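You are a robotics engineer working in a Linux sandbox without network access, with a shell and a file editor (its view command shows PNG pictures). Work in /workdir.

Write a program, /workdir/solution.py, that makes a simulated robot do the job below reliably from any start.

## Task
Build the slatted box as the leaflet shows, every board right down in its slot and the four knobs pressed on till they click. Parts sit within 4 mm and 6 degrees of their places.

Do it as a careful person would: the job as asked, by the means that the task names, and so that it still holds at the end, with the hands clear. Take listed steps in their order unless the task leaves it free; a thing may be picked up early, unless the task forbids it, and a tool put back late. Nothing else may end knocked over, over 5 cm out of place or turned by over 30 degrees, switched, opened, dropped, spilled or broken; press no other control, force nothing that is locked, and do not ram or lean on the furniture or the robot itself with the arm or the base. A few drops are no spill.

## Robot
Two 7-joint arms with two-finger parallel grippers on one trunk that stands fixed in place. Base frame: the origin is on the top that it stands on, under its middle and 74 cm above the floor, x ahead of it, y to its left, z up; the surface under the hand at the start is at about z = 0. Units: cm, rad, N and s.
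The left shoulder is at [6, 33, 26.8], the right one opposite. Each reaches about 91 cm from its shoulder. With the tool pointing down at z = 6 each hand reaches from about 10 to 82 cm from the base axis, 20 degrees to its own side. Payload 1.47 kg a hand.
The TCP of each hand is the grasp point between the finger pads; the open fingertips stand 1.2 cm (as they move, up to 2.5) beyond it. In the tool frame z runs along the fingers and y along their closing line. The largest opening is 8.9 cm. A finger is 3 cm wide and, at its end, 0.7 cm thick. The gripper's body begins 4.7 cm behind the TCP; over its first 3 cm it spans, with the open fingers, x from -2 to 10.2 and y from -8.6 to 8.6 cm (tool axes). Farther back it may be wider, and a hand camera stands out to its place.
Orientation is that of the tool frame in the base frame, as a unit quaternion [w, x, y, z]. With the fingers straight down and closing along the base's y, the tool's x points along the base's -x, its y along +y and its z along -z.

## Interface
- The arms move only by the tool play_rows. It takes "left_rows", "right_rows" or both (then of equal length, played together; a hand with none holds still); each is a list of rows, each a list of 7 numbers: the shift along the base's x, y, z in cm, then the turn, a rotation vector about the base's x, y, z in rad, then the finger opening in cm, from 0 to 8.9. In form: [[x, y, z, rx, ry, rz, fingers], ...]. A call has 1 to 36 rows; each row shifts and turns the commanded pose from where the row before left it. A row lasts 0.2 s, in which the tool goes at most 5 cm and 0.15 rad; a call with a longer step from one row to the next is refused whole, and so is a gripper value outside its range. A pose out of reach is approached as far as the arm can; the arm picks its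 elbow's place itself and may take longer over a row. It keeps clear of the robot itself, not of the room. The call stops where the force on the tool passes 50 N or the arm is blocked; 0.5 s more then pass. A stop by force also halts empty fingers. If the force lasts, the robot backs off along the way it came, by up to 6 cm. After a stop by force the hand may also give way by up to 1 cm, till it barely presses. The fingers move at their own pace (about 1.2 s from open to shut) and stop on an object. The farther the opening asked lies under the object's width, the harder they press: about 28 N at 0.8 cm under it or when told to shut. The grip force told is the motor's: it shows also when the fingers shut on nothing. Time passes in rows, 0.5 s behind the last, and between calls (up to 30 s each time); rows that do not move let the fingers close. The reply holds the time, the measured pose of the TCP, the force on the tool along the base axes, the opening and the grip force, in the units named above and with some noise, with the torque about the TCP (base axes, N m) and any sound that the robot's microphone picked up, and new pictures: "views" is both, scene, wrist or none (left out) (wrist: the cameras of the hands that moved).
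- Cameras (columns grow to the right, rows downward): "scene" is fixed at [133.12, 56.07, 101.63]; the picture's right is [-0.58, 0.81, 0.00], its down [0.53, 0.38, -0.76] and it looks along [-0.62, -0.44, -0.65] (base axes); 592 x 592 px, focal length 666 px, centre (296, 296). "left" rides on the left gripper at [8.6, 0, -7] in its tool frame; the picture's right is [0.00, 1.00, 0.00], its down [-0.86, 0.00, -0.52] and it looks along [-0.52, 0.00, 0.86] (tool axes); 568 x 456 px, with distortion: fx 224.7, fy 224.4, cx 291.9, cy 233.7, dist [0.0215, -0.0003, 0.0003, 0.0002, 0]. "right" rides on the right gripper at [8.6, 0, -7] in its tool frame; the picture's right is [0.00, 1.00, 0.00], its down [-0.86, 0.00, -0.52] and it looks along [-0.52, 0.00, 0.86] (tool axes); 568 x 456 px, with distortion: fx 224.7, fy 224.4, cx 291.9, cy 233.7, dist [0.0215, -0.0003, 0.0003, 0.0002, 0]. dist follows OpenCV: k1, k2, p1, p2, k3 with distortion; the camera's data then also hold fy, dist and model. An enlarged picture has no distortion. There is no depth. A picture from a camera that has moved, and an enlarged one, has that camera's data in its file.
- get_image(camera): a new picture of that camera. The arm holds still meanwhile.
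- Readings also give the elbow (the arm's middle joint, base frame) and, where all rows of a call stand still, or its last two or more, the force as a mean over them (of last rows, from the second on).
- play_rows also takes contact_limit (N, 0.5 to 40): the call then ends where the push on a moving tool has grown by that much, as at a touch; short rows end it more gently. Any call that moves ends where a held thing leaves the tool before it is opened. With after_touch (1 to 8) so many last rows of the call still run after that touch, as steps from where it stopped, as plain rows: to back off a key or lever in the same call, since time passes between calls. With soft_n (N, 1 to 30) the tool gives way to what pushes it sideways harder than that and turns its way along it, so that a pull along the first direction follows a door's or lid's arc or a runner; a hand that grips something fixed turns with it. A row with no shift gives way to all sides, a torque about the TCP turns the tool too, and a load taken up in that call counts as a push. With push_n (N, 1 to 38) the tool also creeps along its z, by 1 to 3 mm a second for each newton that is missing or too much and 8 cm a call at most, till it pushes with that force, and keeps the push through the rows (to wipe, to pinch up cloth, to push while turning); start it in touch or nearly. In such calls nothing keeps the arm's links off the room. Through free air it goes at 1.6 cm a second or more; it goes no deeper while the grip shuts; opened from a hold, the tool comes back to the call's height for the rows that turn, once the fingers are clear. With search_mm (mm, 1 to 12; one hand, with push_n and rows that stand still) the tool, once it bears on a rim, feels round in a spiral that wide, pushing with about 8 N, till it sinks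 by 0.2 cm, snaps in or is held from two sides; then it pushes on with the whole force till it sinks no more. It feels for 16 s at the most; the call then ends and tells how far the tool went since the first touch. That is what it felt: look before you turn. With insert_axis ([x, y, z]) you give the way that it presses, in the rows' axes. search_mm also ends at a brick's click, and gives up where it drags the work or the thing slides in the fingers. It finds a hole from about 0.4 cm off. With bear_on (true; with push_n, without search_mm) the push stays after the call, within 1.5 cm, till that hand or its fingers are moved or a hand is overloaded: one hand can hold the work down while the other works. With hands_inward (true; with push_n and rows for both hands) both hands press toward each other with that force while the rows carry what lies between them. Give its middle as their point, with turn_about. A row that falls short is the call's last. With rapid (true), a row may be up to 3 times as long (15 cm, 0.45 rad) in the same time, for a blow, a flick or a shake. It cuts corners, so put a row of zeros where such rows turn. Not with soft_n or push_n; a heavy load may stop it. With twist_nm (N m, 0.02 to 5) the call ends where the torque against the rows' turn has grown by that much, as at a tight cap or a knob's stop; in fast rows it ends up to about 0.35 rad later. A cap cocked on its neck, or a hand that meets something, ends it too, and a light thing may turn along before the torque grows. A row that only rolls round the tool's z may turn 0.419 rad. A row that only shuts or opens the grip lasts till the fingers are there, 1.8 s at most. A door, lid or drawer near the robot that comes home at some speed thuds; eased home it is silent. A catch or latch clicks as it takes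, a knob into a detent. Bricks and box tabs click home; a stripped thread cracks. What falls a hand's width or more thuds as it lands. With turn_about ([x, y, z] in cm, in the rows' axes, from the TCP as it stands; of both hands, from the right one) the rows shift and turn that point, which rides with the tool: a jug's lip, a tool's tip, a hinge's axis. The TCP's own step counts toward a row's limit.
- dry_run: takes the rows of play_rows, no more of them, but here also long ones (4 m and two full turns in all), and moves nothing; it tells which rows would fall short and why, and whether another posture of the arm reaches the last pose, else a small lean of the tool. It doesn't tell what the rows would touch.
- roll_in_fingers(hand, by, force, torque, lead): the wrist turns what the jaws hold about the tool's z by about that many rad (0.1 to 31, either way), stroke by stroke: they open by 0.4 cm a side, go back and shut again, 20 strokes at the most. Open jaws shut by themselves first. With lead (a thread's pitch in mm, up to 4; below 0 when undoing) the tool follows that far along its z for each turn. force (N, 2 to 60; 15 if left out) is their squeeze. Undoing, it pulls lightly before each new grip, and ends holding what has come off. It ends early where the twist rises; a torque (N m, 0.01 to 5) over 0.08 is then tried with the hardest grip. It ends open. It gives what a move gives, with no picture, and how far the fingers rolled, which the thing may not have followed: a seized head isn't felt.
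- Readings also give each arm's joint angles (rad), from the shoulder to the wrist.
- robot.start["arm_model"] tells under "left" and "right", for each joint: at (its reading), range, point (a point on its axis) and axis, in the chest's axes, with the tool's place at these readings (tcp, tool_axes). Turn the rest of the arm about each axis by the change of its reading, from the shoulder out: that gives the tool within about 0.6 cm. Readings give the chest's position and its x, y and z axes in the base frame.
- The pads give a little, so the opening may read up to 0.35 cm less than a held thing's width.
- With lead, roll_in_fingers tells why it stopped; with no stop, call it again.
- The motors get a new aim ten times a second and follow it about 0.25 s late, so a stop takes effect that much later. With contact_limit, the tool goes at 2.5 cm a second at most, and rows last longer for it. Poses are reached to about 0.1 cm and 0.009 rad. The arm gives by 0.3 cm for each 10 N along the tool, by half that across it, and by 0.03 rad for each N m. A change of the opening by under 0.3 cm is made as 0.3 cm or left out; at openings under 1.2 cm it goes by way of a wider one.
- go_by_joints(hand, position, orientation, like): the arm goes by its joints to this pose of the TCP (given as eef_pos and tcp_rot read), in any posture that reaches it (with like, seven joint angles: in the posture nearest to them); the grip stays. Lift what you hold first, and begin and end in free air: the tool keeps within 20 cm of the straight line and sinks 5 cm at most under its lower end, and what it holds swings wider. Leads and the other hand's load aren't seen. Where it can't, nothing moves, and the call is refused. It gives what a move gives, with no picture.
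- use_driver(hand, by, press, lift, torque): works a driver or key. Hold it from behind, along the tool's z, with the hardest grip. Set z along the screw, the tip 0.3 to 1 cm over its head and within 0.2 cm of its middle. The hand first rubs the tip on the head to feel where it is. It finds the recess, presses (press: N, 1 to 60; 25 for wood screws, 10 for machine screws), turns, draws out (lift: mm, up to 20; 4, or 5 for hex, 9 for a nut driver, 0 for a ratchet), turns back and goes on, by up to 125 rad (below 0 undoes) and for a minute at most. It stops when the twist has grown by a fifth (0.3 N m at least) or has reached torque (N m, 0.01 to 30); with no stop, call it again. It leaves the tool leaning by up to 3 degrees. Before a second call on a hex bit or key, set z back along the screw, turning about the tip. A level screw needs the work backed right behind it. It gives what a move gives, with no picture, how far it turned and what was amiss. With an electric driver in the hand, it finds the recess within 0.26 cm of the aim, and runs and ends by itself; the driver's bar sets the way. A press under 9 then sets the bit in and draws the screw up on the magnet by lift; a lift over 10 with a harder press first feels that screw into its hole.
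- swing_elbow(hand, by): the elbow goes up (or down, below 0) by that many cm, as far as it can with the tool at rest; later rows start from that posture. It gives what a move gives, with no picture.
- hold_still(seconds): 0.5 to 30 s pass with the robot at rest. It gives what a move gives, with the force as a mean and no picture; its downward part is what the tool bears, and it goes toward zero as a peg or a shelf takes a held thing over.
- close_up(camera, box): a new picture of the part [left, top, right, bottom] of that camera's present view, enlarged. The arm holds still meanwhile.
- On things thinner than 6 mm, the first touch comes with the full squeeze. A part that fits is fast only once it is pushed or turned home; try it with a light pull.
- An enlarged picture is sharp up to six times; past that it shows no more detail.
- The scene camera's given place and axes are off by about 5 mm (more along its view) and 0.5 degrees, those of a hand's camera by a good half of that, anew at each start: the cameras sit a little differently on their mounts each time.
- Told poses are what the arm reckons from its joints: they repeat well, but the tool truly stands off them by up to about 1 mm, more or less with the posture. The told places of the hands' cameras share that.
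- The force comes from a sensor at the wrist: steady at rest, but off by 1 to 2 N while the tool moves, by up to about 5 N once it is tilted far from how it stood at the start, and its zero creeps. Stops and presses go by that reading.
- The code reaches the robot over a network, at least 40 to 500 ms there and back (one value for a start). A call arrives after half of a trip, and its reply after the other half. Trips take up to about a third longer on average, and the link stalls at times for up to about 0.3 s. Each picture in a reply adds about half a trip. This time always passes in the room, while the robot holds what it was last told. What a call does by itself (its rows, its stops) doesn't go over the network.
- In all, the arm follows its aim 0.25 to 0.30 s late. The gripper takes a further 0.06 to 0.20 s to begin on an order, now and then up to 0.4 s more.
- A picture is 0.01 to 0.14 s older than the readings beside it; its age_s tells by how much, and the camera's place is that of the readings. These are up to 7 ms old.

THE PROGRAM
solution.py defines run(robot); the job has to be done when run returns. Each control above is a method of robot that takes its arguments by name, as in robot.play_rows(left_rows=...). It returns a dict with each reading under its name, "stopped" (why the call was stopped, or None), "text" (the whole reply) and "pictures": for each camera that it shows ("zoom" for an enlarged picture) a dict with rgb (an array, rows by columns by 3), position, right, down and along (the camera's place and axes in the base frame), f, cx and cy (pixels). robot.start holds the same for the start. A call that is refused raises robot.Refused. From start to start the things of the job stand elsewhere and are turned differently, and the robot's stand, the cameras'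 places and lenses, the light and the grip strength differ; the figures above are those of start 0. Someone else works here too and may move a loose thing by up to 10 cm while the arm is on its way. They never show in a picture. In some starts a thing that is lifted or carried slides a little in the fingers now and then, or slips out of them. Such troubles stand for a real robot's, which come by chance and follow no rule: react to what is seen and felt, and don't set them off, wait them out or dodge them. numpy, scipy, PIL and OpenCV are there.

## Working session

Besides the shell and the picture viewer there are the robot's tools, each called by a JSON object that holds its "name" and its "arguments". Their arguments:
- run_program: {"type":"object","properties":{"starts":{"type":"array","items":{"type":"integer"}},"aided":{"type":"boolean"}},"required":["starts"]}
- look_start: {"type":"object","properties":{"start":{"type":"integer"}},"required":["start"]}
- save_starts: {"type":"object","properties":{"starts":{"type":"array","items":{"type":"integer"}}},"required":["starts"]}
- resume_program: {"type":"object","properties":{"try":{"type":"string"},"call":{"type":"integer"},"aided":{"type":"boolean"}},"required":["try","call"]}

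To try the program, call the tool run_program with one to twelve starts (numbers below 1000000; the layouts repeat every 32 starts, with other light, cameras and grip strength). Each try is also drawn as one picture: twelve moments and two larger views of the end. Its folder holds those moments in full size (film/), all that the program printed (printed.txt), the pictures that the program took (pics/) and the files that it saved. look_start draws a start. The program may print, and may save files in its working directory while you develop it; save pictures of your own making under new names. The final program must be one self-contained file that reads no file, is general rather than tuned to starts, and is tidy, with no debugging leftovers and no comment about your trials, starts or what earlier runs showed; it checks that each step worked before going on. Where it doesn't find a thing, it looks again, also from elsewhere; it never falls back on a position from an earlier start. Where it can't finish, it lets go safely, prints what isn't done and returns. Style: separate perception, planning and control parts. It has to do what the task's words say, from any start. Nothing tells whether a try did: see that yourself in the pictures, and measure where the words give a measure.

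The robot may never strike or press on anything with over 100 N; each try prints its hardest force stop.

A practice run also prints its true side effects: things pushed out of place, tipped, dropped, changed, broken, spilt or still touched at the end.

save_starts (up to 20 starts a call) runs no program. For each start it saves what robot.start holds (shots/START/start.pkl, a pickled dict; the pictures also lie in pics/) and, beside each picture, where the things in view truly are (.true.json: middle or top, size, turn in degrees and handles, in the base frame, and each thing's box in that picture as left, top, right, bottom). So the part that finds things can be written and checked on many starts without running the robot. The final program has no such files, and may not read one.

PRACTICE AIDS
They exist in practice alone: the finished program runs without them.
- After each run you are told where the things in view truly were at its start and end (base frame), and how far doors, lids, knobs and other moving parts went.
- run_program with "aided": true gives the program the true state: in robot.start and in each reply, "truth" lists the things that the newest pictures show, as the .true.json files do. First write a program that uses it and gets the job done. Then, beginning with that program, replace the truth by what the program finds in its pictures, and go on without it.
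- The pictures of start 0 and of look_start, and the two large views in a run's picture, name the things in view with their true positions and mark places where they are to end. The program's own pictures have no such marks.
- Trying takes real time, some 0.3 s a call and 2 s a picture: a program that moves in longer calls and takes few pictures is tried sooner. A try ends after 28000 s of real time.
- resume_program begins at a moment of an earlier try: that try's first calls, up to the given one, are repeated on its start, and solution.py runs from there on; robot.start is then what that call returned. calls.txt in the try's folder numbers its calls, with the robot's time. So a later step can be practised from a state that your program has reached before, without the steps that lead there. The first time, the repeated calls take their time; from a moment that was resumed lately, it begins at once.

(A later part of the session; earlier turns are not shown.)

View /workdir/runs/002_start1/pics/000_scene.png

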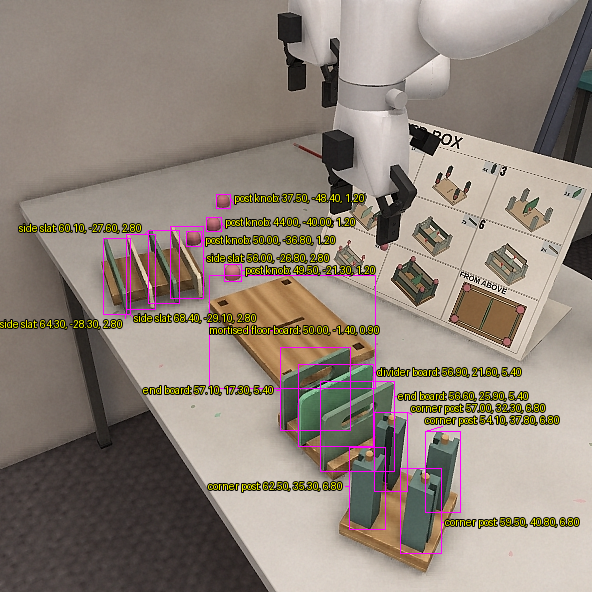

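```bash
cd /workdir; cat > tab.py <<'E'
import json,pickle,numpy as np,cv2
ims=[]
for s in range(32):
    th={}
    for c in ['scene','left','right']:
        for t in json.load(open(f'shots/{s}/pics/000_{c}.true.json'))['things']:
            th[(t['name'],tuple(t['centre']))]=t
    d=pickle.load(open(f'shots/{s}/start.pkl','rb'))
    print('---',s,'cam',d['pictures']['scene']['position'],d['pictures']['scene']['f'],'L',d['left_eef_pos'],'R',d['right_eef_pos'], d['chest position'])
    by={}
    for t in th.values(): by.setdefault(t['name'],[]).append(t)
    for n,l in by.items():
        print('  ',n,set(tuple(t['size']) for t in l),set(tuple(t['foot_top_z']) for t in l),[(t['centre'][0],t['centre'][1],t['yaw']) for t in l])
    ims.append(d['pictures']['scene']['rgb'][:,:,::-1])
for k in range(4):
    a=ims[k*8:k*8+8]+[np.zeros_like(ims[0])]
    cv2.imwrite(f'pics/sheet{k}.png',np.vstack([np.hstack(a[i*3:i*3+3]) for i in range(3)]))
E
python3 tab.py
```

```text
--- 0 cam [133.12  56.07 101.63] 666.3 L [37.17, 12.47, 29.97] R [40.33, -22.68, 32.52] [-0.02, -0.0, 26.81]
   mortised floor board {(25.0, 16.0, 1.8)} {(0.0, 1.8)} [(59.5, -13.8, 0.0)]
   corner post {(2.6, 2.6, 11.5)} {(1.0, 12.5)} [(49.9, 32.6, -177.0), (49.6, 38.8, 93.0), (43.4, 38.4, -177.0), (43.7, 32.2, -87.0)]
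   side slat {(20.0, 0.7, 4.6)} {(0.5, 5.1)} [(57.7, -37.5, 75.0), (65.8, -39.6, 75.0), (61.7, -38.6, 75.0), (53.6, -36.4, 75.0)]
   end board {(11.0, 0.7, 9.2)} {(0.8, 10.0)} [(58.9, 16.7, 176.0), (59.5, 25.3, 176.0)]
   divider board {(11.8, 0.7, 9.2)} {(0.8, 10.0)} [(59.2, 21.0, 176.0)]
   post knob {(2.9, 2.9, 2.3)} {(0.0, 2.3)} [(46.6, -43.2, -106.0), (45.3, -36.4, 110.0), (44.0, -25.6, 63.0), (37.4, -10.3, -71.0)]
--- 1 cam [95.52 73.55 66.18] 678.4 L [47.37, 13.14, 26.26] R [35.61, -16.18, 33.09] [0.01, 0.02, 26.81]
   mortised floor board {(25.0, 16.0, 1.8)} {(0.0, 1.8)} [(50.0, -1.4, 89.0)]
   corner post {(2.6, 2.6, 11.5)} {(1.0, 12.5)} [(62.5, 35.3, -151.0), (59.5, 40.8, 119.0), (54.1, 37.8, -151.0), (57.0, 32.3, -61.0)]
   side slat {(20.0, 0.7, 4.6)} {(0.5, 5.1)} [(60.1, -27.6, 80.0), (68.4, -29.1, 80.0), (64.3, -28.3, 80.0), (56.0, -26.8, 80.0)]
   end board {(11.0, 0.7, 9.2)} {(0.8, 10.0)} [(57.1, 17.3, -177.0), (56.6, 25.9, -177.0)]
   divider board {(11.8, 0.7, 9.2)} {(0.8, 10.0)} [(56.9, 21.6, -177.0)]
   post knob {(2.9, 2.9, 2.3)} {(0.0, 2.3)} [(37.5, -48.4, 86.0), (44.0, -40.0, -4.0), (50.0, -36.8, -86.0), (49.5, -21.3, -113.0)]
--- 2 cam [104.64  46.77  84.64] 545.6 L [36.56, 14.03, 31.42] R [43.42, -16.07, 27.75] [0.0, 0.01, 26.81]
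   mortised floor board {(25.0, 16.0, 1.8)} {(0.0, 1.8)} [(56.9, 1.5, -45.0)]
   corner post {(2.6, 2.6, 11.5)} {(1.0, 12.5)} [(61.8, 41.7, -155.0), (59.1, 47.3, 115.0), (53.5, 44.7, -155.0), (56.2, 39.1, -65.0)]
   side slat {(20.0, 0.7, 4.6)} {(0.5, 5.1)} [(54.4, -30.4, 68.0), (62.2, -33.6, 68.0), (58.3, -32.0, 68.0), (50.5, -28.8, 68.0)]
   end board {(11.0, 0.7, 9.2)} {(0.8, 10.0)} [(45.6, 22.7, -178.0), (45.3, 31.3, -178.0)]
   divider board {(11.8, 0.7, 9.2)} {(0.8, 10.0)} [(45.4, 27.0, -178.0)]
   post knob {(2.9, 2.9, 2.3)} {(0.0, 2.3)} [(27.6, -34.3, -103.0), (34.3, -29.7, -121.0), (38.7, -20.9, 76.0), (34.3, -10.5, 78.0)]
--- 3 cam [78.55 47.21 93.1 ] 549.2 L [38.13, 8.93, 31.59] R [41.05, -21.33, 26.76] [-0.02, -0.01, 26.8]
   mortised floor board {(25.0, 16.0, 1.8)} {(0.0, 1.8)} [(55.9, -4.5, -178.0)]
   corner post {(2.6, 2.6, 11.5)} {(1.0, 12.5)} [(43.9, 33.7, 167.0), (45.3, 39.8, 77.0), (39.2, 41.2, 167.0), (37.8, 35.1, -103.0)]
   side slat {(20.0, 0.7, 4.6)} {(0.5, 5.1)} [(57.5, -32.7, 88.0), (65.9, -33.0, 88.0), (61.7, -32.9, 88.0), (53.3, -32.5, 88.0)]
   end board {(11.0, 0.7, 9.2)} {(0.8, 10.0)} [(51.5, 17.9, -165.0), (49.3, 26.3, -165.0)]
   divider board {(11.8, 0.7, 9.2)} {(0.8, 10.0)} [(50.4, 22.1, -165.0)]
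   post knob {(2.9, 2.9, 2.3)} {(0.0, 2.3)} [(22.7, -29.0, 96.0), (42.9, -33.0, 130.0), (41.8, -18.6, -82.0), (47.8, -23.7, 137.0)]
--- 4 cam [90.33 71.43 63.44] 600.4 L [38.06, 9.31, 32.16] R [40.01, -23.31, 32.74] [-0.01, -0.01, 26.8]
   mortised floor board {(25.0, 16.0, 1.8)} {(0.0, 1.8)} [(55.8, -2.8, 87.0)]
   corner post {(2.6, 2.6, 11.5)} {(1.0, 12.5)} [(51.1, 34.8, -159.0), (48.9, 40.6, 111.0), (43.1, 38.4, -159.0), (45.3, 32.6, -69.0)]
   side slat {(20.0, 0.7, 4.6)} {(0.5, 5.1)} [(51.6, -37.2, 58.0), (58.7, -41.6, 58.0), (55.1, -39.4, 58.0), (48.0, -34.9, 58.0)]
   end board {(11.0, 0.7, 9.2)} {(0.8, 10.0)} [(49.0, 16.2, -162.0), (46.4, 24.4, -162.0)]
   divider board {(11.8, 0.7, 9.2)} {(0.8, 10.0)} [(47.7, 20.3, -162.0)]
   post knob {(2.9, 2.9, 2.3)} {(0.0, 2.3)} [(33.6, -44.4, -81.0), (34.0, -24.5, 126.0), (38.7, -31.6, -13.0), (37.4, -12.9, -141.0)]
--- 5 cam [90.98 51.57 76.17] 608.5 L [50.66, 3.28, 32.61] R [42.14, -29.54, 25.08] [-0.01, -0.0, 26.81]
   mortised floor board {(25.0, 16.0, 1.8)} {(0.0, 1.8)} [(50.1, -7.5, 89.0)]
   corner post {(2.6, 2.6, 11.5)} {(1.0, 12.5)} [(54.6, 25.3, 170.0), (55.6, 31.4, 80.0), (49.5, 32.4, 170.0), (48.4, 26.3, -100.0)]
   side slat {(20.0, 0.7, 4.6)} {(0.5, 5.1)} [(56.1, -39.6, 93.0), (64.5, -39.2, 93.0), (60.3, -39.4, 93.0), (51.9, -39.8, 93.0)]
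   end board {(11.0, 0.7, 9.2)} {(0.8, 10.0)} [(44.5, 10.8, 180.0), (44.6, 19.4, 180.0)]
   divider board {(11.8, 0.7, 9.2)} {(0.8, 10.0)} [(44.6, 15.1, 180.0)]
   post knob {(2.9, 2.9, 2.3)} {(0.0, 2.3)} [(31.9, -58.9, 145.0), (39.7, -39.3, -156.0), (23.1, -27.5, -146.0), (34.3, -25.9, -9.0)]
--- 6 cam [ 98.38  81.51 105.99] 813.3 L [37.99, 9.74, 31.04] R [41.43, -20.63, 25.76] [0.0, 0.01, 26.8]
   mortised floor board {(25.0, 16.0, 1.8)} {(0.0, 1.8)} [(57.0, -5.2, 105.0)]
   corner post {(2.6, 2.6, 11.5)} {(1.0, 12.5)} [(57.3, 32.9, -173.0), (56.6, 39.0, 97.0), (50.4, 38.3, -173.0), (51.2, 32.1, -83.0)]
   side slat {(20.0, 0.7, 4.6)} {(0.5, 5.1)} [(61.4, -36.0, 72.0), (69.4, -38.6, 72.0), (65.4, -37.3, 72.0), (57.4, -34.7, 72.0)]
   end board {(11.0, 0.7, 9.2)} {(0.8, 10.0)} [(45.5, 16.8, -153.0), (41.6, 24.4, -153.0)]
   divider board {(11.8, 0.7, 9.2)} {(0.8, 10.0)} [(43.6, 20.6, -153.0)]
   post knob {(2.9, 2.9, 2.3)} {(0.0, 2.3)} [(23.7, -32.9, -74.0), (41.8, -33.0, -157.0), (40.5, -26.4, 173.0), (39.4, -12.7, -76.0)]
--- 7 cam [75.78 72.23 80.74] 619.3 L [37.86, 9.9, 30.21] R [41.93, -27.2, 33.26] [0.01, 0.01, 26.79]
   mortised floor board {(25.0, 16.0, 1.8)} {(0.0, 1.8)} [(55.8, -7.0, -27.0)]
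   corner post {(2.6, 2.6, 11.5)} {(1.0, 12.5)} [(61.1, 34.9, 165.0), (62.7, 40.9, 75.0), (56.7, 42.5, 165.0), (55.1, 36.5, -105.0)]
   side slat {(20.0, 0.7, 4.6)} {(0.5, 5.1)} [(57.0, -35.4, 104.0), (65.1, -33.4, 104.0), (61.1, -34.4, 104.0), (52.9, -36.4, 104.0)]
   end board {(11.0, 0.7, 9.2)} {(0.8, 10.0)} [(62.5, 17.7, -168.0), (60.7, 26.1, -168.0)]
   divider board {(11.8, 0.7, 9.2)} {(0.8, 10.0)} [(61.6, 21.9, -168.0)]
   post knob {(2.9, 2.9, 2.3)} {(0.0, 2.3)} [(30.7, -28.6, -152.0), (33.5, -40.6, 7.0), (41.9, -27.6, -61.0), (35.5, -18.4, 175.0)]
--- 8 cam [112.59  41.42  68.25] 527.7 L [46.21, 2.17, 32.83] R [43.33, -37.94, 30.31] [0.01, -0.01, 26.8]
   mortised floor board {(25.0, 16.0, 1.8)} {(0.0, 1.8)} [(54.1, -17.9, 102.0)]
   corner post {(2.6, 2.6, 11.5)} {(1.0, 12.5)} [(59.7, 24.5, -162.0), (57.8, 30.4, 108.0), (51.9, 28.5, -162.0), (53.8, 22.6, -72.0)]
   side slat {(20.0, 0.7, 4.6)} {(0.5, 5.1)} [(59.8, -46.5, 63.0), (67.2, -50.4, 63.0), (63.5, -48.4, 63.0), (56.0, -44.6, 63.0)]
   end board {(11.0, 0.7, 9.2)} {(0.8, 10.0)} [(47.8, 2.6, -153.0), (43.9, 10.3, -153.0)]
   divider board {(11.8, 0.7, 9.2)} {(0.8, 10.0)} [(45.8, 6.4, -153.0)]
   post knob {(2.9, 2.9, 2.3)} {(0.0, 2.3)} [(45.5, -47.7, 59.0), (44.9, -39.6, -145.0), (23.3, -31.7, 120.0), (37.5, -25.5, -10.0)]
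--- 9 cam [126.13  57.34 103.42] 760.9 L [38.61, 6.47, 29.8] R [34.87, -17.9, 33.29] [-0.02, -0.01, 26.8]
   mortised floor board {(25.0, 16.0, 1.8)} {(0.0, 1.8)} [(51.2, -4.8, 164.0)]
   corner post {(2.6, 2.6, 11.5)} {(1.0, 12.5)} [(58.2, 31.6, 174.0), (58.9, 37.8, 84.0), (52.7, 38.5, 174.0), (52.1, 32.3, -96.0)]
   side slat {(20.0, 0.7, 4.6)} {(0.5, 5.1)} [(57.3, -37.5, 96.0), (65.7, -36.5, 96.0), (61.5, -37.0, 96.0), (53.1, -37.9, 96.0)]
   end board {(11.0, 0.7, 9.2)} {(0.8, 10.0)} [(43.8, 14.0, -175.0), (43.0, 22.6, -175.0)]
   divider board {(11.8, 0.7, 9.2)} {(0.8, 10.0)} [(43.4, 18.3, -175.0)]
   post knob {(2.9, 2.9, 2.3)} {(0.0, 2.3)} [(37.6, -43.6, 86.0), (46.1, -35.0, -7.0), (34.7, -36.0, 141.0), (40.1, -22.5, -167.0)]
--- 10 cam [121.74  66.32 108.08] 765.6 L [44.45, 12.84, 27.48] R [42.97, -17.42, 25.05] [-0.01, 0.0, 26.8]
   mortised floor board {(25.0, 16.0, 1.8)} {(0.0, 1.8)} [(55.3, 0.7, 135.0)]
   corner post {(2.6, 2.6, 11.5)} {(1.0, 12.5)} [(43.2, 35.2, -157.0), (40.7, 40.9, 113.0), (35.0, 38.5, -157.0), (37.5, 32.8, -67.0)]
   side slat {(20.0, 0.7, 4.6)} {(0.5, 5.1)} [(57.1, -32.1, 104.0), (65.2, -30.1, 104.0), (61.2, -31.1, 104.0), (53.0, -33.1, 104.0)]
   end board {(11.0, 0.7, 9.2)} {(0.8, 10.0)} [(60.3, 22.7, -169.0), (58.7, 31.1, -169.0)]
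   divider board {(11.8, 0.7, 9.2)} {(0.8, 10.0)} [(59.5, 26.9, -169.0)]
   post knob {(2.9, 2.9, 2.3)} {(0.0, 2.3)} [(35.0, -39.7, 113.0), (43.2, -22.0, -110.0), (46.3, -31.1, -1.0), (36.5, -21.7, 118.0)]
--- 11 cam [133.48  44.69 104.69] 713.2 L [38.49, 7.42, 31.68] R [39.25, -39.71, 34.7] [0.01, -0.02, 26.79]
   mortised floor board {(25.0, 16.0, 1.8)} {(0.0, 1.8)} [(58.6, -13.1, 77.0)]
   corner post {(2.6, 2.6, 11.5)} {(1.0, 12.5)} [(64.1, 23.4, 155.0), (66.7, 29.0, 65.0), (61.1, 31.7, 155.0), (58.5, 26.1, -115.0)]
   side slat {(20.0, 0.7, 4.6)} {(0.5, 5.1)} [(58.9, -42.3, 79.0), (67.2, -43.9, 79.0), (63.1, -43.1, 79.0), (54.8, -41.6, 79.0)]
   end board {(11.0, 0.7, 9.2)} {(0.8, 10.0)} [(52.3, 5.5, 180.0), (52.4, 14.1, 180.0)]
   divider board {(11.8, 0.7, 9.2)} {(0.8, 10.0)} [(52.3, 9.8, 180.0)]
   post knob {(2.9, 2.9, 2.3)} {(0.0, 2.3)} [(38.6, -58.2, 118.0), (45.0, -36.8, 169.0), (41.1, -41.7, 173.0), (42.9, -28.4, 123.0)]
--- 12 cam [ 97.5  112.21  83.49] 813.3 L [41.07, 21.35, 29.84] R [36.14, -15.07, 33.36] [0.0, 0.0, 26.78]
   mortised floor board {(25.0, 16.0, 1.8)} {(0.0, 1.8)} [(57.1, 0.8, -173.0)]
   corner post {(2.6, 2.6, 11.5)} {(1.0, 12.5)} [(45.8, 43.3, 157.0), (48.2, 49.0, 67.0), (42.5, 51.4, 157.0), (40.1, 45.7, -113.0)]
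   side slat {(20.0, 0.7, 4.6)} {(0.5, 5.1)} [(57.4, -21.0, 93.0), (65.8, -20.6, 93.0), (61.6, -20.8, 93.0), (53.2, -21.3, 93.0)]
   end board {(11.0, 0.7, 9.2)} {(0.8, 10.0)} [(48.6, 21.3, -163.0), (46.0, 29.5, -163.0)]
   divider board {(11.8, 0.7, 9.2)} {(0.8, 10.0)} [(47.3, 25.4, -163.0)]
   post knob {(2.9, 2.9, 2.3)} {(0.0, 2.3)} [(42.0, -40.0, -68.0), (45.2, -34.5, 113.0), (36.5, -20.5, 34.0), (35.6, -5.9, 70.0)]
--- 13 cam [ 85.72  73.03 106.13] 813.3 L [37.16, 12.12, 30.08] R [40.43, -22.5, 28.7] [-0.01, 0.01, 26.81]
   mortised floor board {(25.0, 16.0, 1.8)} {(0.0, 1.8)} [(50.9, -5.9, 4.0)]
   corner post {(2.6, 2.6, 11.5)} {(1.0, 12.5)} [(42.3, 21.0, 172.0), (43.2, 27.1, 82.0), (37.0, 28.0, 172.0), (36.1, 21.9, -98.0)]
   side slat {(20.0, 0.7, 4.6)} {(0.5, 5.1)} [(57.2, -29.5, 85.0), (65.6, -30.2, 85.0), (61.4, -29.8, 85.0), (53.1, -29.1, 85.0)]
   end board {(11.0, 0.7, 9.2)} {(0.8, 10.0)} [(57.7, 11.3, 166.0), (59.9, 19.6, 166.0)]
   divider board {(11.8, 0.7, 9.2)} {(0.8, 10.0)} [(58.8, 15.4, 166.0)]
   post knob {(2.9, 2.9, 2.3)} {(0.0, 2.3)} [(44.6, -27.1, 58.0), (37.6, -39.0, -64.0), (34.9, -32.1, -125.0), (38.9, -19.7, 166.0)]
--- 14 cam [99.43 77.22 73.33] 639.9 L [37.99, 26.25, 29.45] R [37.49, -11.3, 31.87] [-0.0, 0.01, 26.79]
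   mortised floor board {(25.0, 16.0, 1.8)} {(0.0, 1.8)} [(57.3, 10.8, -164.0)]
   corner post {(2.6, 2.6, 11.5)} {(1.0, 12.5)} [(54.9, 45.3, 166.0), (56.4, 51.3, 76.0), (50.3, 52.8, 166.0), (48.9, 46.7, -104.0)]
   side slat {(20.0, 0.7, 4.6)} {(0.5, 5.1)} [(60.4, -14.3, 64.0), (67.9, -18.0, 64.0), (64.1, -16.2, 64.0), (56.6, -12.5, 64.0)]
   end board {(11.0, 0.7, 9.2)} {(0.8, 10.0)} [(49.2, 27.4, 156.0), (52.7, 35.2, 156.0)]
   divider board {(11.8, 0.7, 9.2)} {(0.8, 10.0)} [(51.0, 31.3, 156.0)]
   post knob {(2.9, 2.9, 2.3)} {(0.0, 2.3)} [(29.1, -34.4, -27.0), (43.2, -32.5, -120.0), (42.6, -20.4, -177.0), (39.7, -2.5, -105.0)]
--- 15 cam [92.48 65.86 67.13] 557.0 L [38.51, 7.18, 30.22] R [37.3, -27.42, 33.28] [0.01, 0.01, 26.79]
   mortised floor board {(25.0, 16.0, 1.8)} {(0.0, 1.8)} [(50.1, -4.8, -159.0)]
   corner post {(2.6, 2.6, 11.5)} {(1.0, 12.5)} [(50.3, 32.4, 171.0), (51.2, 38.6, 81.0), (45.1, 39.5, 171.0), (44.1, 33.4, -99.0)]
   side slat {(20.0, 0.7, 4.6)} {(0.5, 5.1)} [(59.1, -33.8, 73.0), (67.2, -36.3, 73.0), (63.2, -35.1, 73.0), (55.1, -32.6, 73.0)]
   end board {(11.0, 0.7, 9.2)} {(0.8, 10.0)} [(42.4, 14.3, 179.0), (42.5, 22.9, 179.0)]
   divider board {(11.8, 0.7, 9.2)} {(0.8, 10.0)} [(42.4, 18.6, 179.0)]
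   post knob {(2.9, 2.9, 2.3)} {(0.0, 2.3)} [(47.9, -44.9, -171.0), (47.1, -31.5, -88.0), (29.0, -21.9, 57.0), (35.7, -21.9, -100.0)]
--- 16 cam [ 99.79 -54.57  74.69] 509.9 L [37.63, 10.67, 31.02] R [42.7, -17.83, 28.54] [0.0, -0.0, 26.8]
   mortised floor board {(25.0, 16.0, 1.8)} {(0.0, 1.8)} [(48.1, 0.6, 154.0)]
   corner post {(2.6, 2.6, 11.5)} {(1.0, 12.5)} [(35.9, 27.5, 165.0), (37.5, 33.5, 75.0), (31.6, 35.1, 165.0), (29.9, 29.1, -105.0)]
   side slat {(20.0, 0.7, 4.6)} {(0.5, 5.1)} [(52.9, -24.6, 84.0), (61.3, -25.4, 84.0), (57.1, -25.0, 84.0), (48.8, -24.2, 84.0)]
   end board {(11.0, 0.7, 9.2)} {(0.8, 10.0)} [(50.5, 22.4, 161.0), (53.3, 30.5, 161.0)]
   divider board {(11.8, 0.7, 9.2)} {(0.8, 10.0)} [(51.9, 26.4, 161.0)]
   post knob {(2.9, 2.9, 2.3)} {(0.0, 2.3)} [(36.7, -39.7, 150.0), (36.2, -34.3, 100.0), (36.6, -22.8, 42.0), (42.9, -19.4, -10.0)]
--- 17 cam [92.31 93.75 99.8 ] 813.3 L [44.23, 13.61, 28.37] R [41.32, -20.8, 30.65] [-0.01, -0.03, 26.79]
   mortised floor board {(25.0, 16.0, 1.8)} {(0.0, 1.8)} [(57.7, -3.4, -72.0)]
   corner post {(2.6, 2.6, 11.5)} {(1.0, 12.5)} [(61.9, 30.1, 167.0), (63.3, 36.1, 77.0), (57.3, 37.5, 167.0), (55.9, 31.5, -103.0)]
   side slat {(20.0, 0.7, 4.6)} {(0.5, 5.1)} [(59.6, -36.9, 89.0), (68.0, -37.0, 89.0), (63.8, -37.0, 89.0), (55.4, -36.8, 89.0)]
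   end board {(11.0, 0.7, 9.2)} {(0.8, 10.0)} [(46.2, 19.0, -178.0), (45.9, 27.6, -178.0)]
   divider board {(11.8, 0.7, 9.2)} {(0.8, 10.0)} [(46.1, 23.3, -178.0)]
   post knob {(2.9, 2.9, 2.3)} {(0.0, 2.3)} [(43.7, -44.5, 23.0), (42.1, -28.6, -174.0), (34.2, -34.5, -6.0), (40.3, -7.9, -143.0)]
--- 18 cam [82.02 48.57 88.64] 558.4 L [38.77, 5.37, 28.88] R [34.71, -30.57, 35.04] [0.01, 0.0, 26.78]
   mortised floor board {(25.0, 16.0, 1.8)} {(0.0, 1.8)} [(56.4, -11.7, 13.0)]
   corner post {(2.6, 2.6, 11.5)} {(1.0, 12.5)} [(51.9, 28.2, 149.0), (55.1, 33.5, 59.0), (49.9, 36.7, 149.0), (46.6, 31.4, -121.0)]
   side slat {(20.0, 0.7, 4.6)} {(0.5, 5.1)} [(57.1, -43.6, 114.0), (64.7, -40.2, 114.0), (60.9, -41.9, 114.0), (53.2, -45.3, 114.0)]
   end board {(11.0, 0.7, 9.2)} {(0.8, 10.0)} [(63.6, 9.5, -163.0), (61.1, 17.7, -163.0)]
   divider board {(11.8, 0.7, 9.2)} {(0.8, 10.0)} [(62.4, 13.6, -163.0)]
   post knob {(2.9, 2.9, 2.3)} {(0.0, 2.3)} [(36.4, -46.6, 173.0), (30.6, -25.6, 7.0), (55.7, -27.3, -60.0), (37.3, -29.3, -41.0)]
--- 19 cam [ 93.06 -55.79  91.31] 458.2 L [45.96, 5.53, 34.32] R [41.92, -32.11, 29.36] [-0.01, 0.01, 26.81]
   mortised floor board {(25.0, 16.0, 1.8)} {(0.0, 1.8)} [(58.4, -11.4, 163.0)]
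   corner post {(2.6, 2.6, 11.5)} {(1.0, 12.5)} [(63.0, 29.5, 153.0), (65.8, 35.0, 63.0), (60.3, 37.8, 153.0), (57.5, 32.3, -117.0)]
   side slat {(20.0, 0.7, 4.6)} {(0.5, 5.1)} [(57.4, -35.8, 83.0), (65.8, -36.8, 83.0), (61.6, -36.3, 83.0), (53.3, -35.3, 83.0)]
   end board {(11.0, 0.7, 9.2)} {(0.8, 10.0)} [(54.6, 5.5, -164.0), (52.3, 13.8, -164.0)]
   divider board {(11.8, 0.7, 9.2)} {(0.8, 10.0)} [(53.5, 9.6, -164.0)]
   post knob {(2.9, 2.9, 2.3)} {(0.0, 2.3)} [(35.2, -41.9, 22.0), (41.9, -29.8, -130.0), (42.0, -39.2, 56.0), (39.2, -19.6, 6.0)]
--- 20 cam [140.2   68.22  80.4 ] 690.1 L [38.3, 8.12, 34.61] R [66.54, -33.01, 21.54] [0.01, -0.0, 26.81]
   mortised floor board {(25.0, 16.0, 1.8)} {(0.0, 1.8)} [(58.0, -1.1, 158.0)]
   corner post {(2.6, 2.6, 11.5)} {(1.0, 12.5)} [(51.2, 34.9, -158.0), (48.8, 40.6, 112.0), (43.1, 38.2, -158.0), (45.5, 32.5, -68.0)]
   side slat {(20.0, 0.7, 4.6)} {(0.5, 5.1)} [(59.6, -31.3, 93.0), (68.0, -30.9, 93.0), (63.8, -31.1, 93.0), (55.4, -31.6, 93.0)]
   end board {(11.0, 0.7, 9.2)} {(0.8, 10.0)} [(60.8, 18.2, 179.0), (60.9, 26.8, 179.0)]
   divider board {(11.8, 0.7, 9.2)} {(0.8, 10.0)} [(60.9, 22.5, 179.0)]
   post knob {(2.9, 2.9, 2.3)} {(0.0, 2.3)} [(44.4, -42.8, -140.0), (24.1, -24.3, 163.0), (41.0, -34.6, -116.0), (42.5, -20.1, 79.0)]
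--- 21 cam [90.04 68.67 83.42] 556.0 L [42.95, 17.19, 26.13] R [45.92, -21.94, 24.12] [-0.01, -0.0, 26.8]
   mortised floor board {(25.0, 16.0, 1.8)} {(0.0, 1.8)} [(49.7, 5.5, 7.0)]
   corner post {(2.6, 2.6, 11.5)} {(1.0, 12.5)} [(67.7, 41.8, -157.0), (65.3, 47.5, 113.0), (59.6, 45.1, -157.0), (62.0, 39.4, -67.0)]
   side slat {(20.0, 0.7, 4.6)} {(0.5, 5.1)} [(58.2, -30.7, 114.0), (65.8, -27.2, 114.0), (62.0, -29.0, 114.0), (54.3, -32.4, 114.0)]
   end board {(11.0, 0.7, 9.2)} {(0.8, 10.0)} [(61.0, 22.3, 154.0), (64.8, 30.0, 154.0)]
   divider board {(11.8, 0.7, 9.2)} {(0.8, 10.0)} [(62.9, 26.1, 154.0)]
   post knob {(2.9, 2.9, 2.3)} {(0.0, 2.3)} [(28.3, -37.1, -165.0), (41.8, -20.0, 96.0), (40.7, -27.7, -21.0), (40.2, -14.3, -7.0)]
--- 22 cam [100.08 -46.87  90.64] 473.6 L [36.58, 14.03, 33.09] R [41.3, -20.83, 27.33] [-0.0, 0.01, 26.78]
   mortised floor board {(25.0, 16.0, 1.8)} {(0.0, 1.8)} [(51.7, 0.2, 64.0)]
   corner post {(2.6, 2.6, 11.5)} {(1.0, 12.5)} [(48.2, 36.4, 141.0), (52.1, 41.3, 51.0), (47.2, 45.1, 141.0), (43.4, 40.3, -129.0)]
   side slat {(20.0, 0.7, 4.6)} {(0.5, 5.1)} [(59.2, -30.8, 104.0), (67.4, -28.7, 104.0), (63.3, -29.7, 104.0), (55.2, -31.8, 104.0)]
   end board {(11.0, 0.7, 9.2)} {(0.8, 10.0)} [(65.0, 22.6, -164.0), (62.7, 30.9, -164.0)]
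   divider board {(11.8, 0.7, 9.2)} {(0.8, 10.0)} [(63.8, 26.8, -164.0)]
   post knob {(2.9, 2.9, 2.3)} {(0.0, 2.3)} [(48.9, -45.2, 169.0), (43.3, -34.1, -160.0), (38.1, -23.3, 146.0), (48.3, -23.2, 11.0)]
--- 23 cam [100.05  39.17  86.07] 596.6 L [45.68, 7.53, 24.65] R [50.39, -31.49, 24.45] [0.01, -0.02, 26.8]
   mortised floor board {(25.0, 16.0, 1.8)} {(0.0, 1.8)} [(46.9, -3.7, 88.0)]
   corner post {(2.6, 2.6, 11.5)} {(1.0, 12.5)} [(64.4, 33.3, -149.0), (61.1, 38.6, 121.0), (55.8, 35.4, -149.0), (59.1, 30.1, -59.0)]
   side slat {(20.0, 0.7, 4.6)} {(0.5, 5.1)} [(48.5, -36.3, 58.0), (55.7, -40.7, 58.0), (52.1, -38.5, 58.0), (45.0, -34.1, 58.0)]
   end board {(11.0, 0.7, 9.2)} {(0.8, 10.0)} [(55.9, 13.2, 172.0), (57.2, 21.7, 172.0)]
   divider board {(11.8, 0.7, 9.2)} {(0.8, 10.0)} [(56.5, 17.5, 172.0)]
   post knob {(2.9, 2.9, 2.3)} {(0.0, 2.3)} [(33.7, -38.8, -35.0), (25.0, -25.1, -83.0), (30.8, -27.8, 43.0), (35.5, -21.6, -79.0)]
--- 24 cam [74.8  65.56 82.22] 594.2 L [46.23, 3.12, 32.24] R [48.24, -38.85, 26.83] [0.01, -0.0, 26.81]
   mortised floor board {(25.0, 16.0, 1.8)} {(0.0, 1.8)} [(56.0, -17.6, -173.0)]
   corner post {(2.6, 2.6, 11.5)} {(1.0, 12.5)} [(65.4, 23.2, 175.0), (65.9, 29.3, 85.0), (59.7, 29.8, 175.0), (59.2, 23.7, -95.0)]
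   side slat {(20.0, 0.7, 4.6)} {(0.5, 5.1)} [(58.6, -45.0, 116.0), (66.1, -41.3, 116.0), (62.4, -43.1, 116.0), (54.9, -46.9, 116.0)]
   end board {(11.0, 0.7, 9.2)} {(0.8, 10.0)} [(60.1, 2.9, 174.0), (61.0, 11.4, 174.0)]
   divider board {(11.8, 0.7, 9.2)} {(0.8, 10.0)} [(60.6, 7.2, 174.0)]
   post knob {(2.9, 2.9, 2.3)} {(0.0, 2.3)} [(34.0, -60.2, -160.0), (37.2, -49.2, 22.0), (25.6, -40.8, 86.0), (43.7, -33.1, -124.0)]
--- 25 cam [ 98.04  92.05 113.56] 787.3 L [42.81, 17.51, 30.9] R [42.35, -18.78, 24.62] [0.02, -0.0, 26.8]
   mortised floor board {(25.0, 16.0, 1.8)} {(0.0, 1.8)} [(54.9, 2.8, 104.0)]
   corner post {(2.6, 2.6, 11.5)} {(1.0, 12.5)} [(56.4, 44.5, 148.0), (59.7, 49.8, 58.0), (54.4, 53.1, 148.0), (51.2, 47.8, -122.0)]
   side slat {(20.0, 0.7, 4.6)} {(0.5, 5.1)} [(55.6, -27.1, 120.0), (62.9, -22.9, 120.0), (59.2, -25.0, 120.0), (51.9, -29.2, 120.0)]
   end board {(11.0, 0.7, 9.2)} {(0.8, 10.0)} [(61.1, 26.7, 175.0), (61.9, 35.2, 175.0)]
   divider board {(11.8, 0.7, 9.2)} {(0.8, 10.0)} [(61.5, 30.9, 175.0)]
   post knob {(2.9, 2.9, 2.3)} {(0.0, 2.3)} [(27.8, -28.2, 119.0), (42.4, -17.9, 102.0), (40.6, -22.9, 174.0), (37.0, -7.0, 177.0)]
--- 26 cam [81.83 58.   82.67] 597.3 L [48.73, 8.89, 27.5] R [41.41, -37.73, 31.56] [-0.0, -0.0, 26.8]
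   mortised floor board {(25.0, 16.0, 1.8)} {(0.0, 1.8)} [(54.7, -14.2, 148.0)]
   corner post {(2.6, 2.6, 11.5)} {(1.0, 12.5)} [(55.8, 21.0, 148.0), (59.2, 26.2, 58.0), (53.9, 29.5, 148.0), (50.6, 24.3, -122.0)]
   side slat {(20.0, 0.7, 4.6)} {(0.5, 5.1)} [(57.5, -43.9, 126.0), (64.3, -39.0, 126.0), (60.9, -41.5, 126.0), (54.1, -46.3, 126.0)]
   end board {(11.0, 0.7, 9.2)} {(0.8, 10.0)} [(53.5, 4.1, 180.0), (53.5, 12.7, 180.0)]
   divider board {(11.8, 0.7, 9.2)} {(0.8, 10.0)} [(53.5, 8.4, 180.0)]
   post knob {(2.9, 2.9, 2.3)} {(0.0, 2.3)} [(27.6, -41.7, -14.0), (39.0, -51.3, -161.0), (41.4, -33.4, -147.0), (33.2, -37.0, 174.0)]
--- 27 cam [96.92 63.88 74.92] 614.9 L [45.09, 10.36, 25.19] R [40.89, -21.72, 31.65] [-0.01, 0.01, 26.81]
   mortised floor board {(25.0, 16.0, 1.8)} {(0.0, 1.8)} [(52.2, -4.6, 10.0)]
   corner post {(2.6, 2.6, 11.5)} {(1.0, 12.5)} [(53.2, 38.2, -144.0), (49.6, 43.2, 126.0), (44.5, 39.6, -144.0), (48.1, 34.5, -54.0)]
   side slat {(20.0, 0.7, 4.6)} {(0.5, 5.1)} [(62.5, -28.8, 97.0), (70.8, -27.8, 97.0), (66.6, -28.3, 97.0), (58.3, -29.3, 97.0)]
   end board {(11.0, 0.7, 9.2)} {(0.8, 10.0)} [(53.1, 17.6, 143.0), (58.2, 24.6, 143.0)]
   divider board {(11.8, 0.7, 9.2)} {(0.8, 10.0)} [(55.6, 21.1, 143.0)]
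   post knob {(2.9, 2.9, 2.3)} {(0.0, 2.3)} [(33.5, -43.4, -39.0), (38.6, -28.4, 124.0), (41.3, -20.6, -139.0), (35.3, -22.8, 145.0)]
--- 28 cam [104.62  91.16 100.1 ] 813.3 L [45.58, 8.01, 26.04] R [37.72, -26.76, 34.02] [0.02, 0.0, 26.78]
   mortised floor board {(25.0, 16.0, 1.8)} {(0.0, 1.8)} [(56.5, -3.4, -109.0)]
   corner post {(2.6, 2.6, 11.5)} {(1.0, 12.5)} [(63.2, 30.4, 151.0), (66.2, 35.9, 61.0), (60.7, 38.8, 151.0), (57.8, 33.4, -119.0)]
   side slat {(20.0, 0.7, 4.6)} {(0.5, 5.1)} [(58.6, -36.8, 109.0), (66.5, -34.0, 109.0), (62.5, -35.4, 109.0), (54.6, -38.2, 109.0)]
   end board {(11.0, 0.7, 9.2)} {(0.8, 10.0)} [(52.2, 15.0, 178.0), (52.4, 23.6, 178.0)]
   divider board {(11.8, 0.7, 9.2)} {(0.8, 10.0)} [(52.3, 19.3, 178.0)]
   post knob {(2.9, 2.9, 2.3)} {(0.0, 2.3)} [(40.6, -46.5, -19.0), (42.0, -29.0, 67.0), (42.9, -35.3, 67.0), (41.3, -22.6, 6.0)]
--- 29 cam [127.68  71.61 108.97] 813.3 L [43.11, 16.77, 25.72] R [43.54, -15.65, 24.19] [0.0, 0.02, 26.81]
   mortised floor board {(25.0, 16.0, 1.8)} {(0.0, 1.8)} [(52.4, 4.4, 100.0)]
   corner post {(2.6, 2.6, 11.5)} {(1.0, 12.5)} [(54.3, 41.3, 174.0), (55.0, 47.5, 84.0), (48.8, 48.1, 174.0), (48.1, 42.0, -96.0)]
   side slat {(20.0, 0.7, 4.6)} {(0.5, 5.1)} [(51.7, -24.0, 81.0), (60.0, -25.3, 81.0), (55.9, -24.6, 81.0), (47.6, -23.3, 81.0)]
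   end board {(11.0, 0.7, 9.2)} {(0.8, 10.0)} [(61.9, 23.9, 164.0), (64.3, 32.2, 164.0)]
   divider board {(11.8, 0.7, 9.2)} {(0.8, 10.0)} [(63.1, 28.0, 164.0)]
   post knob {(2.9, 2.9, 2.3)} {(0.0, 2.3)} [(28.1, -36.2, 27.0), (41.9, -37.0, -92.0), (27.2, -20.2, -122.0), (37.9, -5.4, -4.0)]
--- 30 cam [114.81  73.06 105.66] 750.7 L [37.82, 10.22, 29.72] R [38.13, -26.25, 33.02] [0.0, 0.01, 26.8]
   mortised floor board {(25.0, 16.0, 1.8)} {(0.0, 1.8)} [(53.4, -9.0, -10.0)]
   corner post {(2.6, 2.6, 11.5)} {(1.0, 12.5)} [(46.2, 34.1, 153.0), (49.0, 39.6, 63.0), (43.5, 42.4, 153.0), (40.7, 36.9, -117.0)]
   side slat {(20.0, 0.7, 4.6)} {(0.5, 5.1)} [(60.3, -32.2, 68.0), (68.2, -35.3, 68.0), (64.3, -33.7, 68.0), (56.4, -30.6, 68.0)]
   end board {(11.0, 0.7, 9.2)} {(0.8, 10.0)} [(46.4, 18.2, 143.0), (51.6, 25.0, 143.0)]
   divider board {(11.8, 0.7, 9.2)} {(0.8, 10.0)} [(49.0, 21.6, 143.0)]
   post knob {(2.9, 2.9, 2.3)} {(0.0, 2.3)} [(23.2, -36.0, 65.0), (26.1, -27.6, -89.0), (45.3, -35.0, -86.0), (37.7, -25.8, -60.0)]
--- 31 cam [ 95.93 -43.77  97.99] 523.3 L [43.39, 16.23, 26.98] R [54.94, -33.01, 26.93] [-0.0, 0.02, 26.8]
   mortised floor board {(25.0, 16.0, 1.8)} {(0.0, 1.8)} [(58.0, 0.6, 131.0)]
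   corner post {(2.6, 2.6, 11.5)} {(1.0, 12.5)} [(46.4, 40.3, -163.0), (44.6, 46.2, 107.0), (38.7, 44.5, -163.0), (40.5, 38.5, -73.0)]
   side slat {(20.0, 0.7, 4.6)} {(0.5, 5.1)} [(47.9, -30.0, 83.0), (56.3, -31.0, 83.0), (52.1, -30.5, 83.0), (43.8, -29.5, 83.0)]
   end board {(11.0, 0.7, 9.2)} {(0.8, 10.0)} [(48.0, 21.6, 155.0), (51.7, 29.4, 155.0)]
   divider board {(11.8, 0.7, 9.2)} {(0.8, 10.0)} [(49.9, 25.5, 155.0)]
   post knob {(2.9, 2.9, 2.3)} {(0.0, 2.3)} [(25.4, -44.3, 45.0), (39.8, -12.1, 156.0)]
   slat holder {(12.0, 16.0, 2.4)} {(0.0, 2.4)} [(50.0, -30.2, 83.0)]
   board holder {(12.0, 10.0, 2.4)} {(0.0, 2.4)} [(49.9, 25.5, 65.0)]
```

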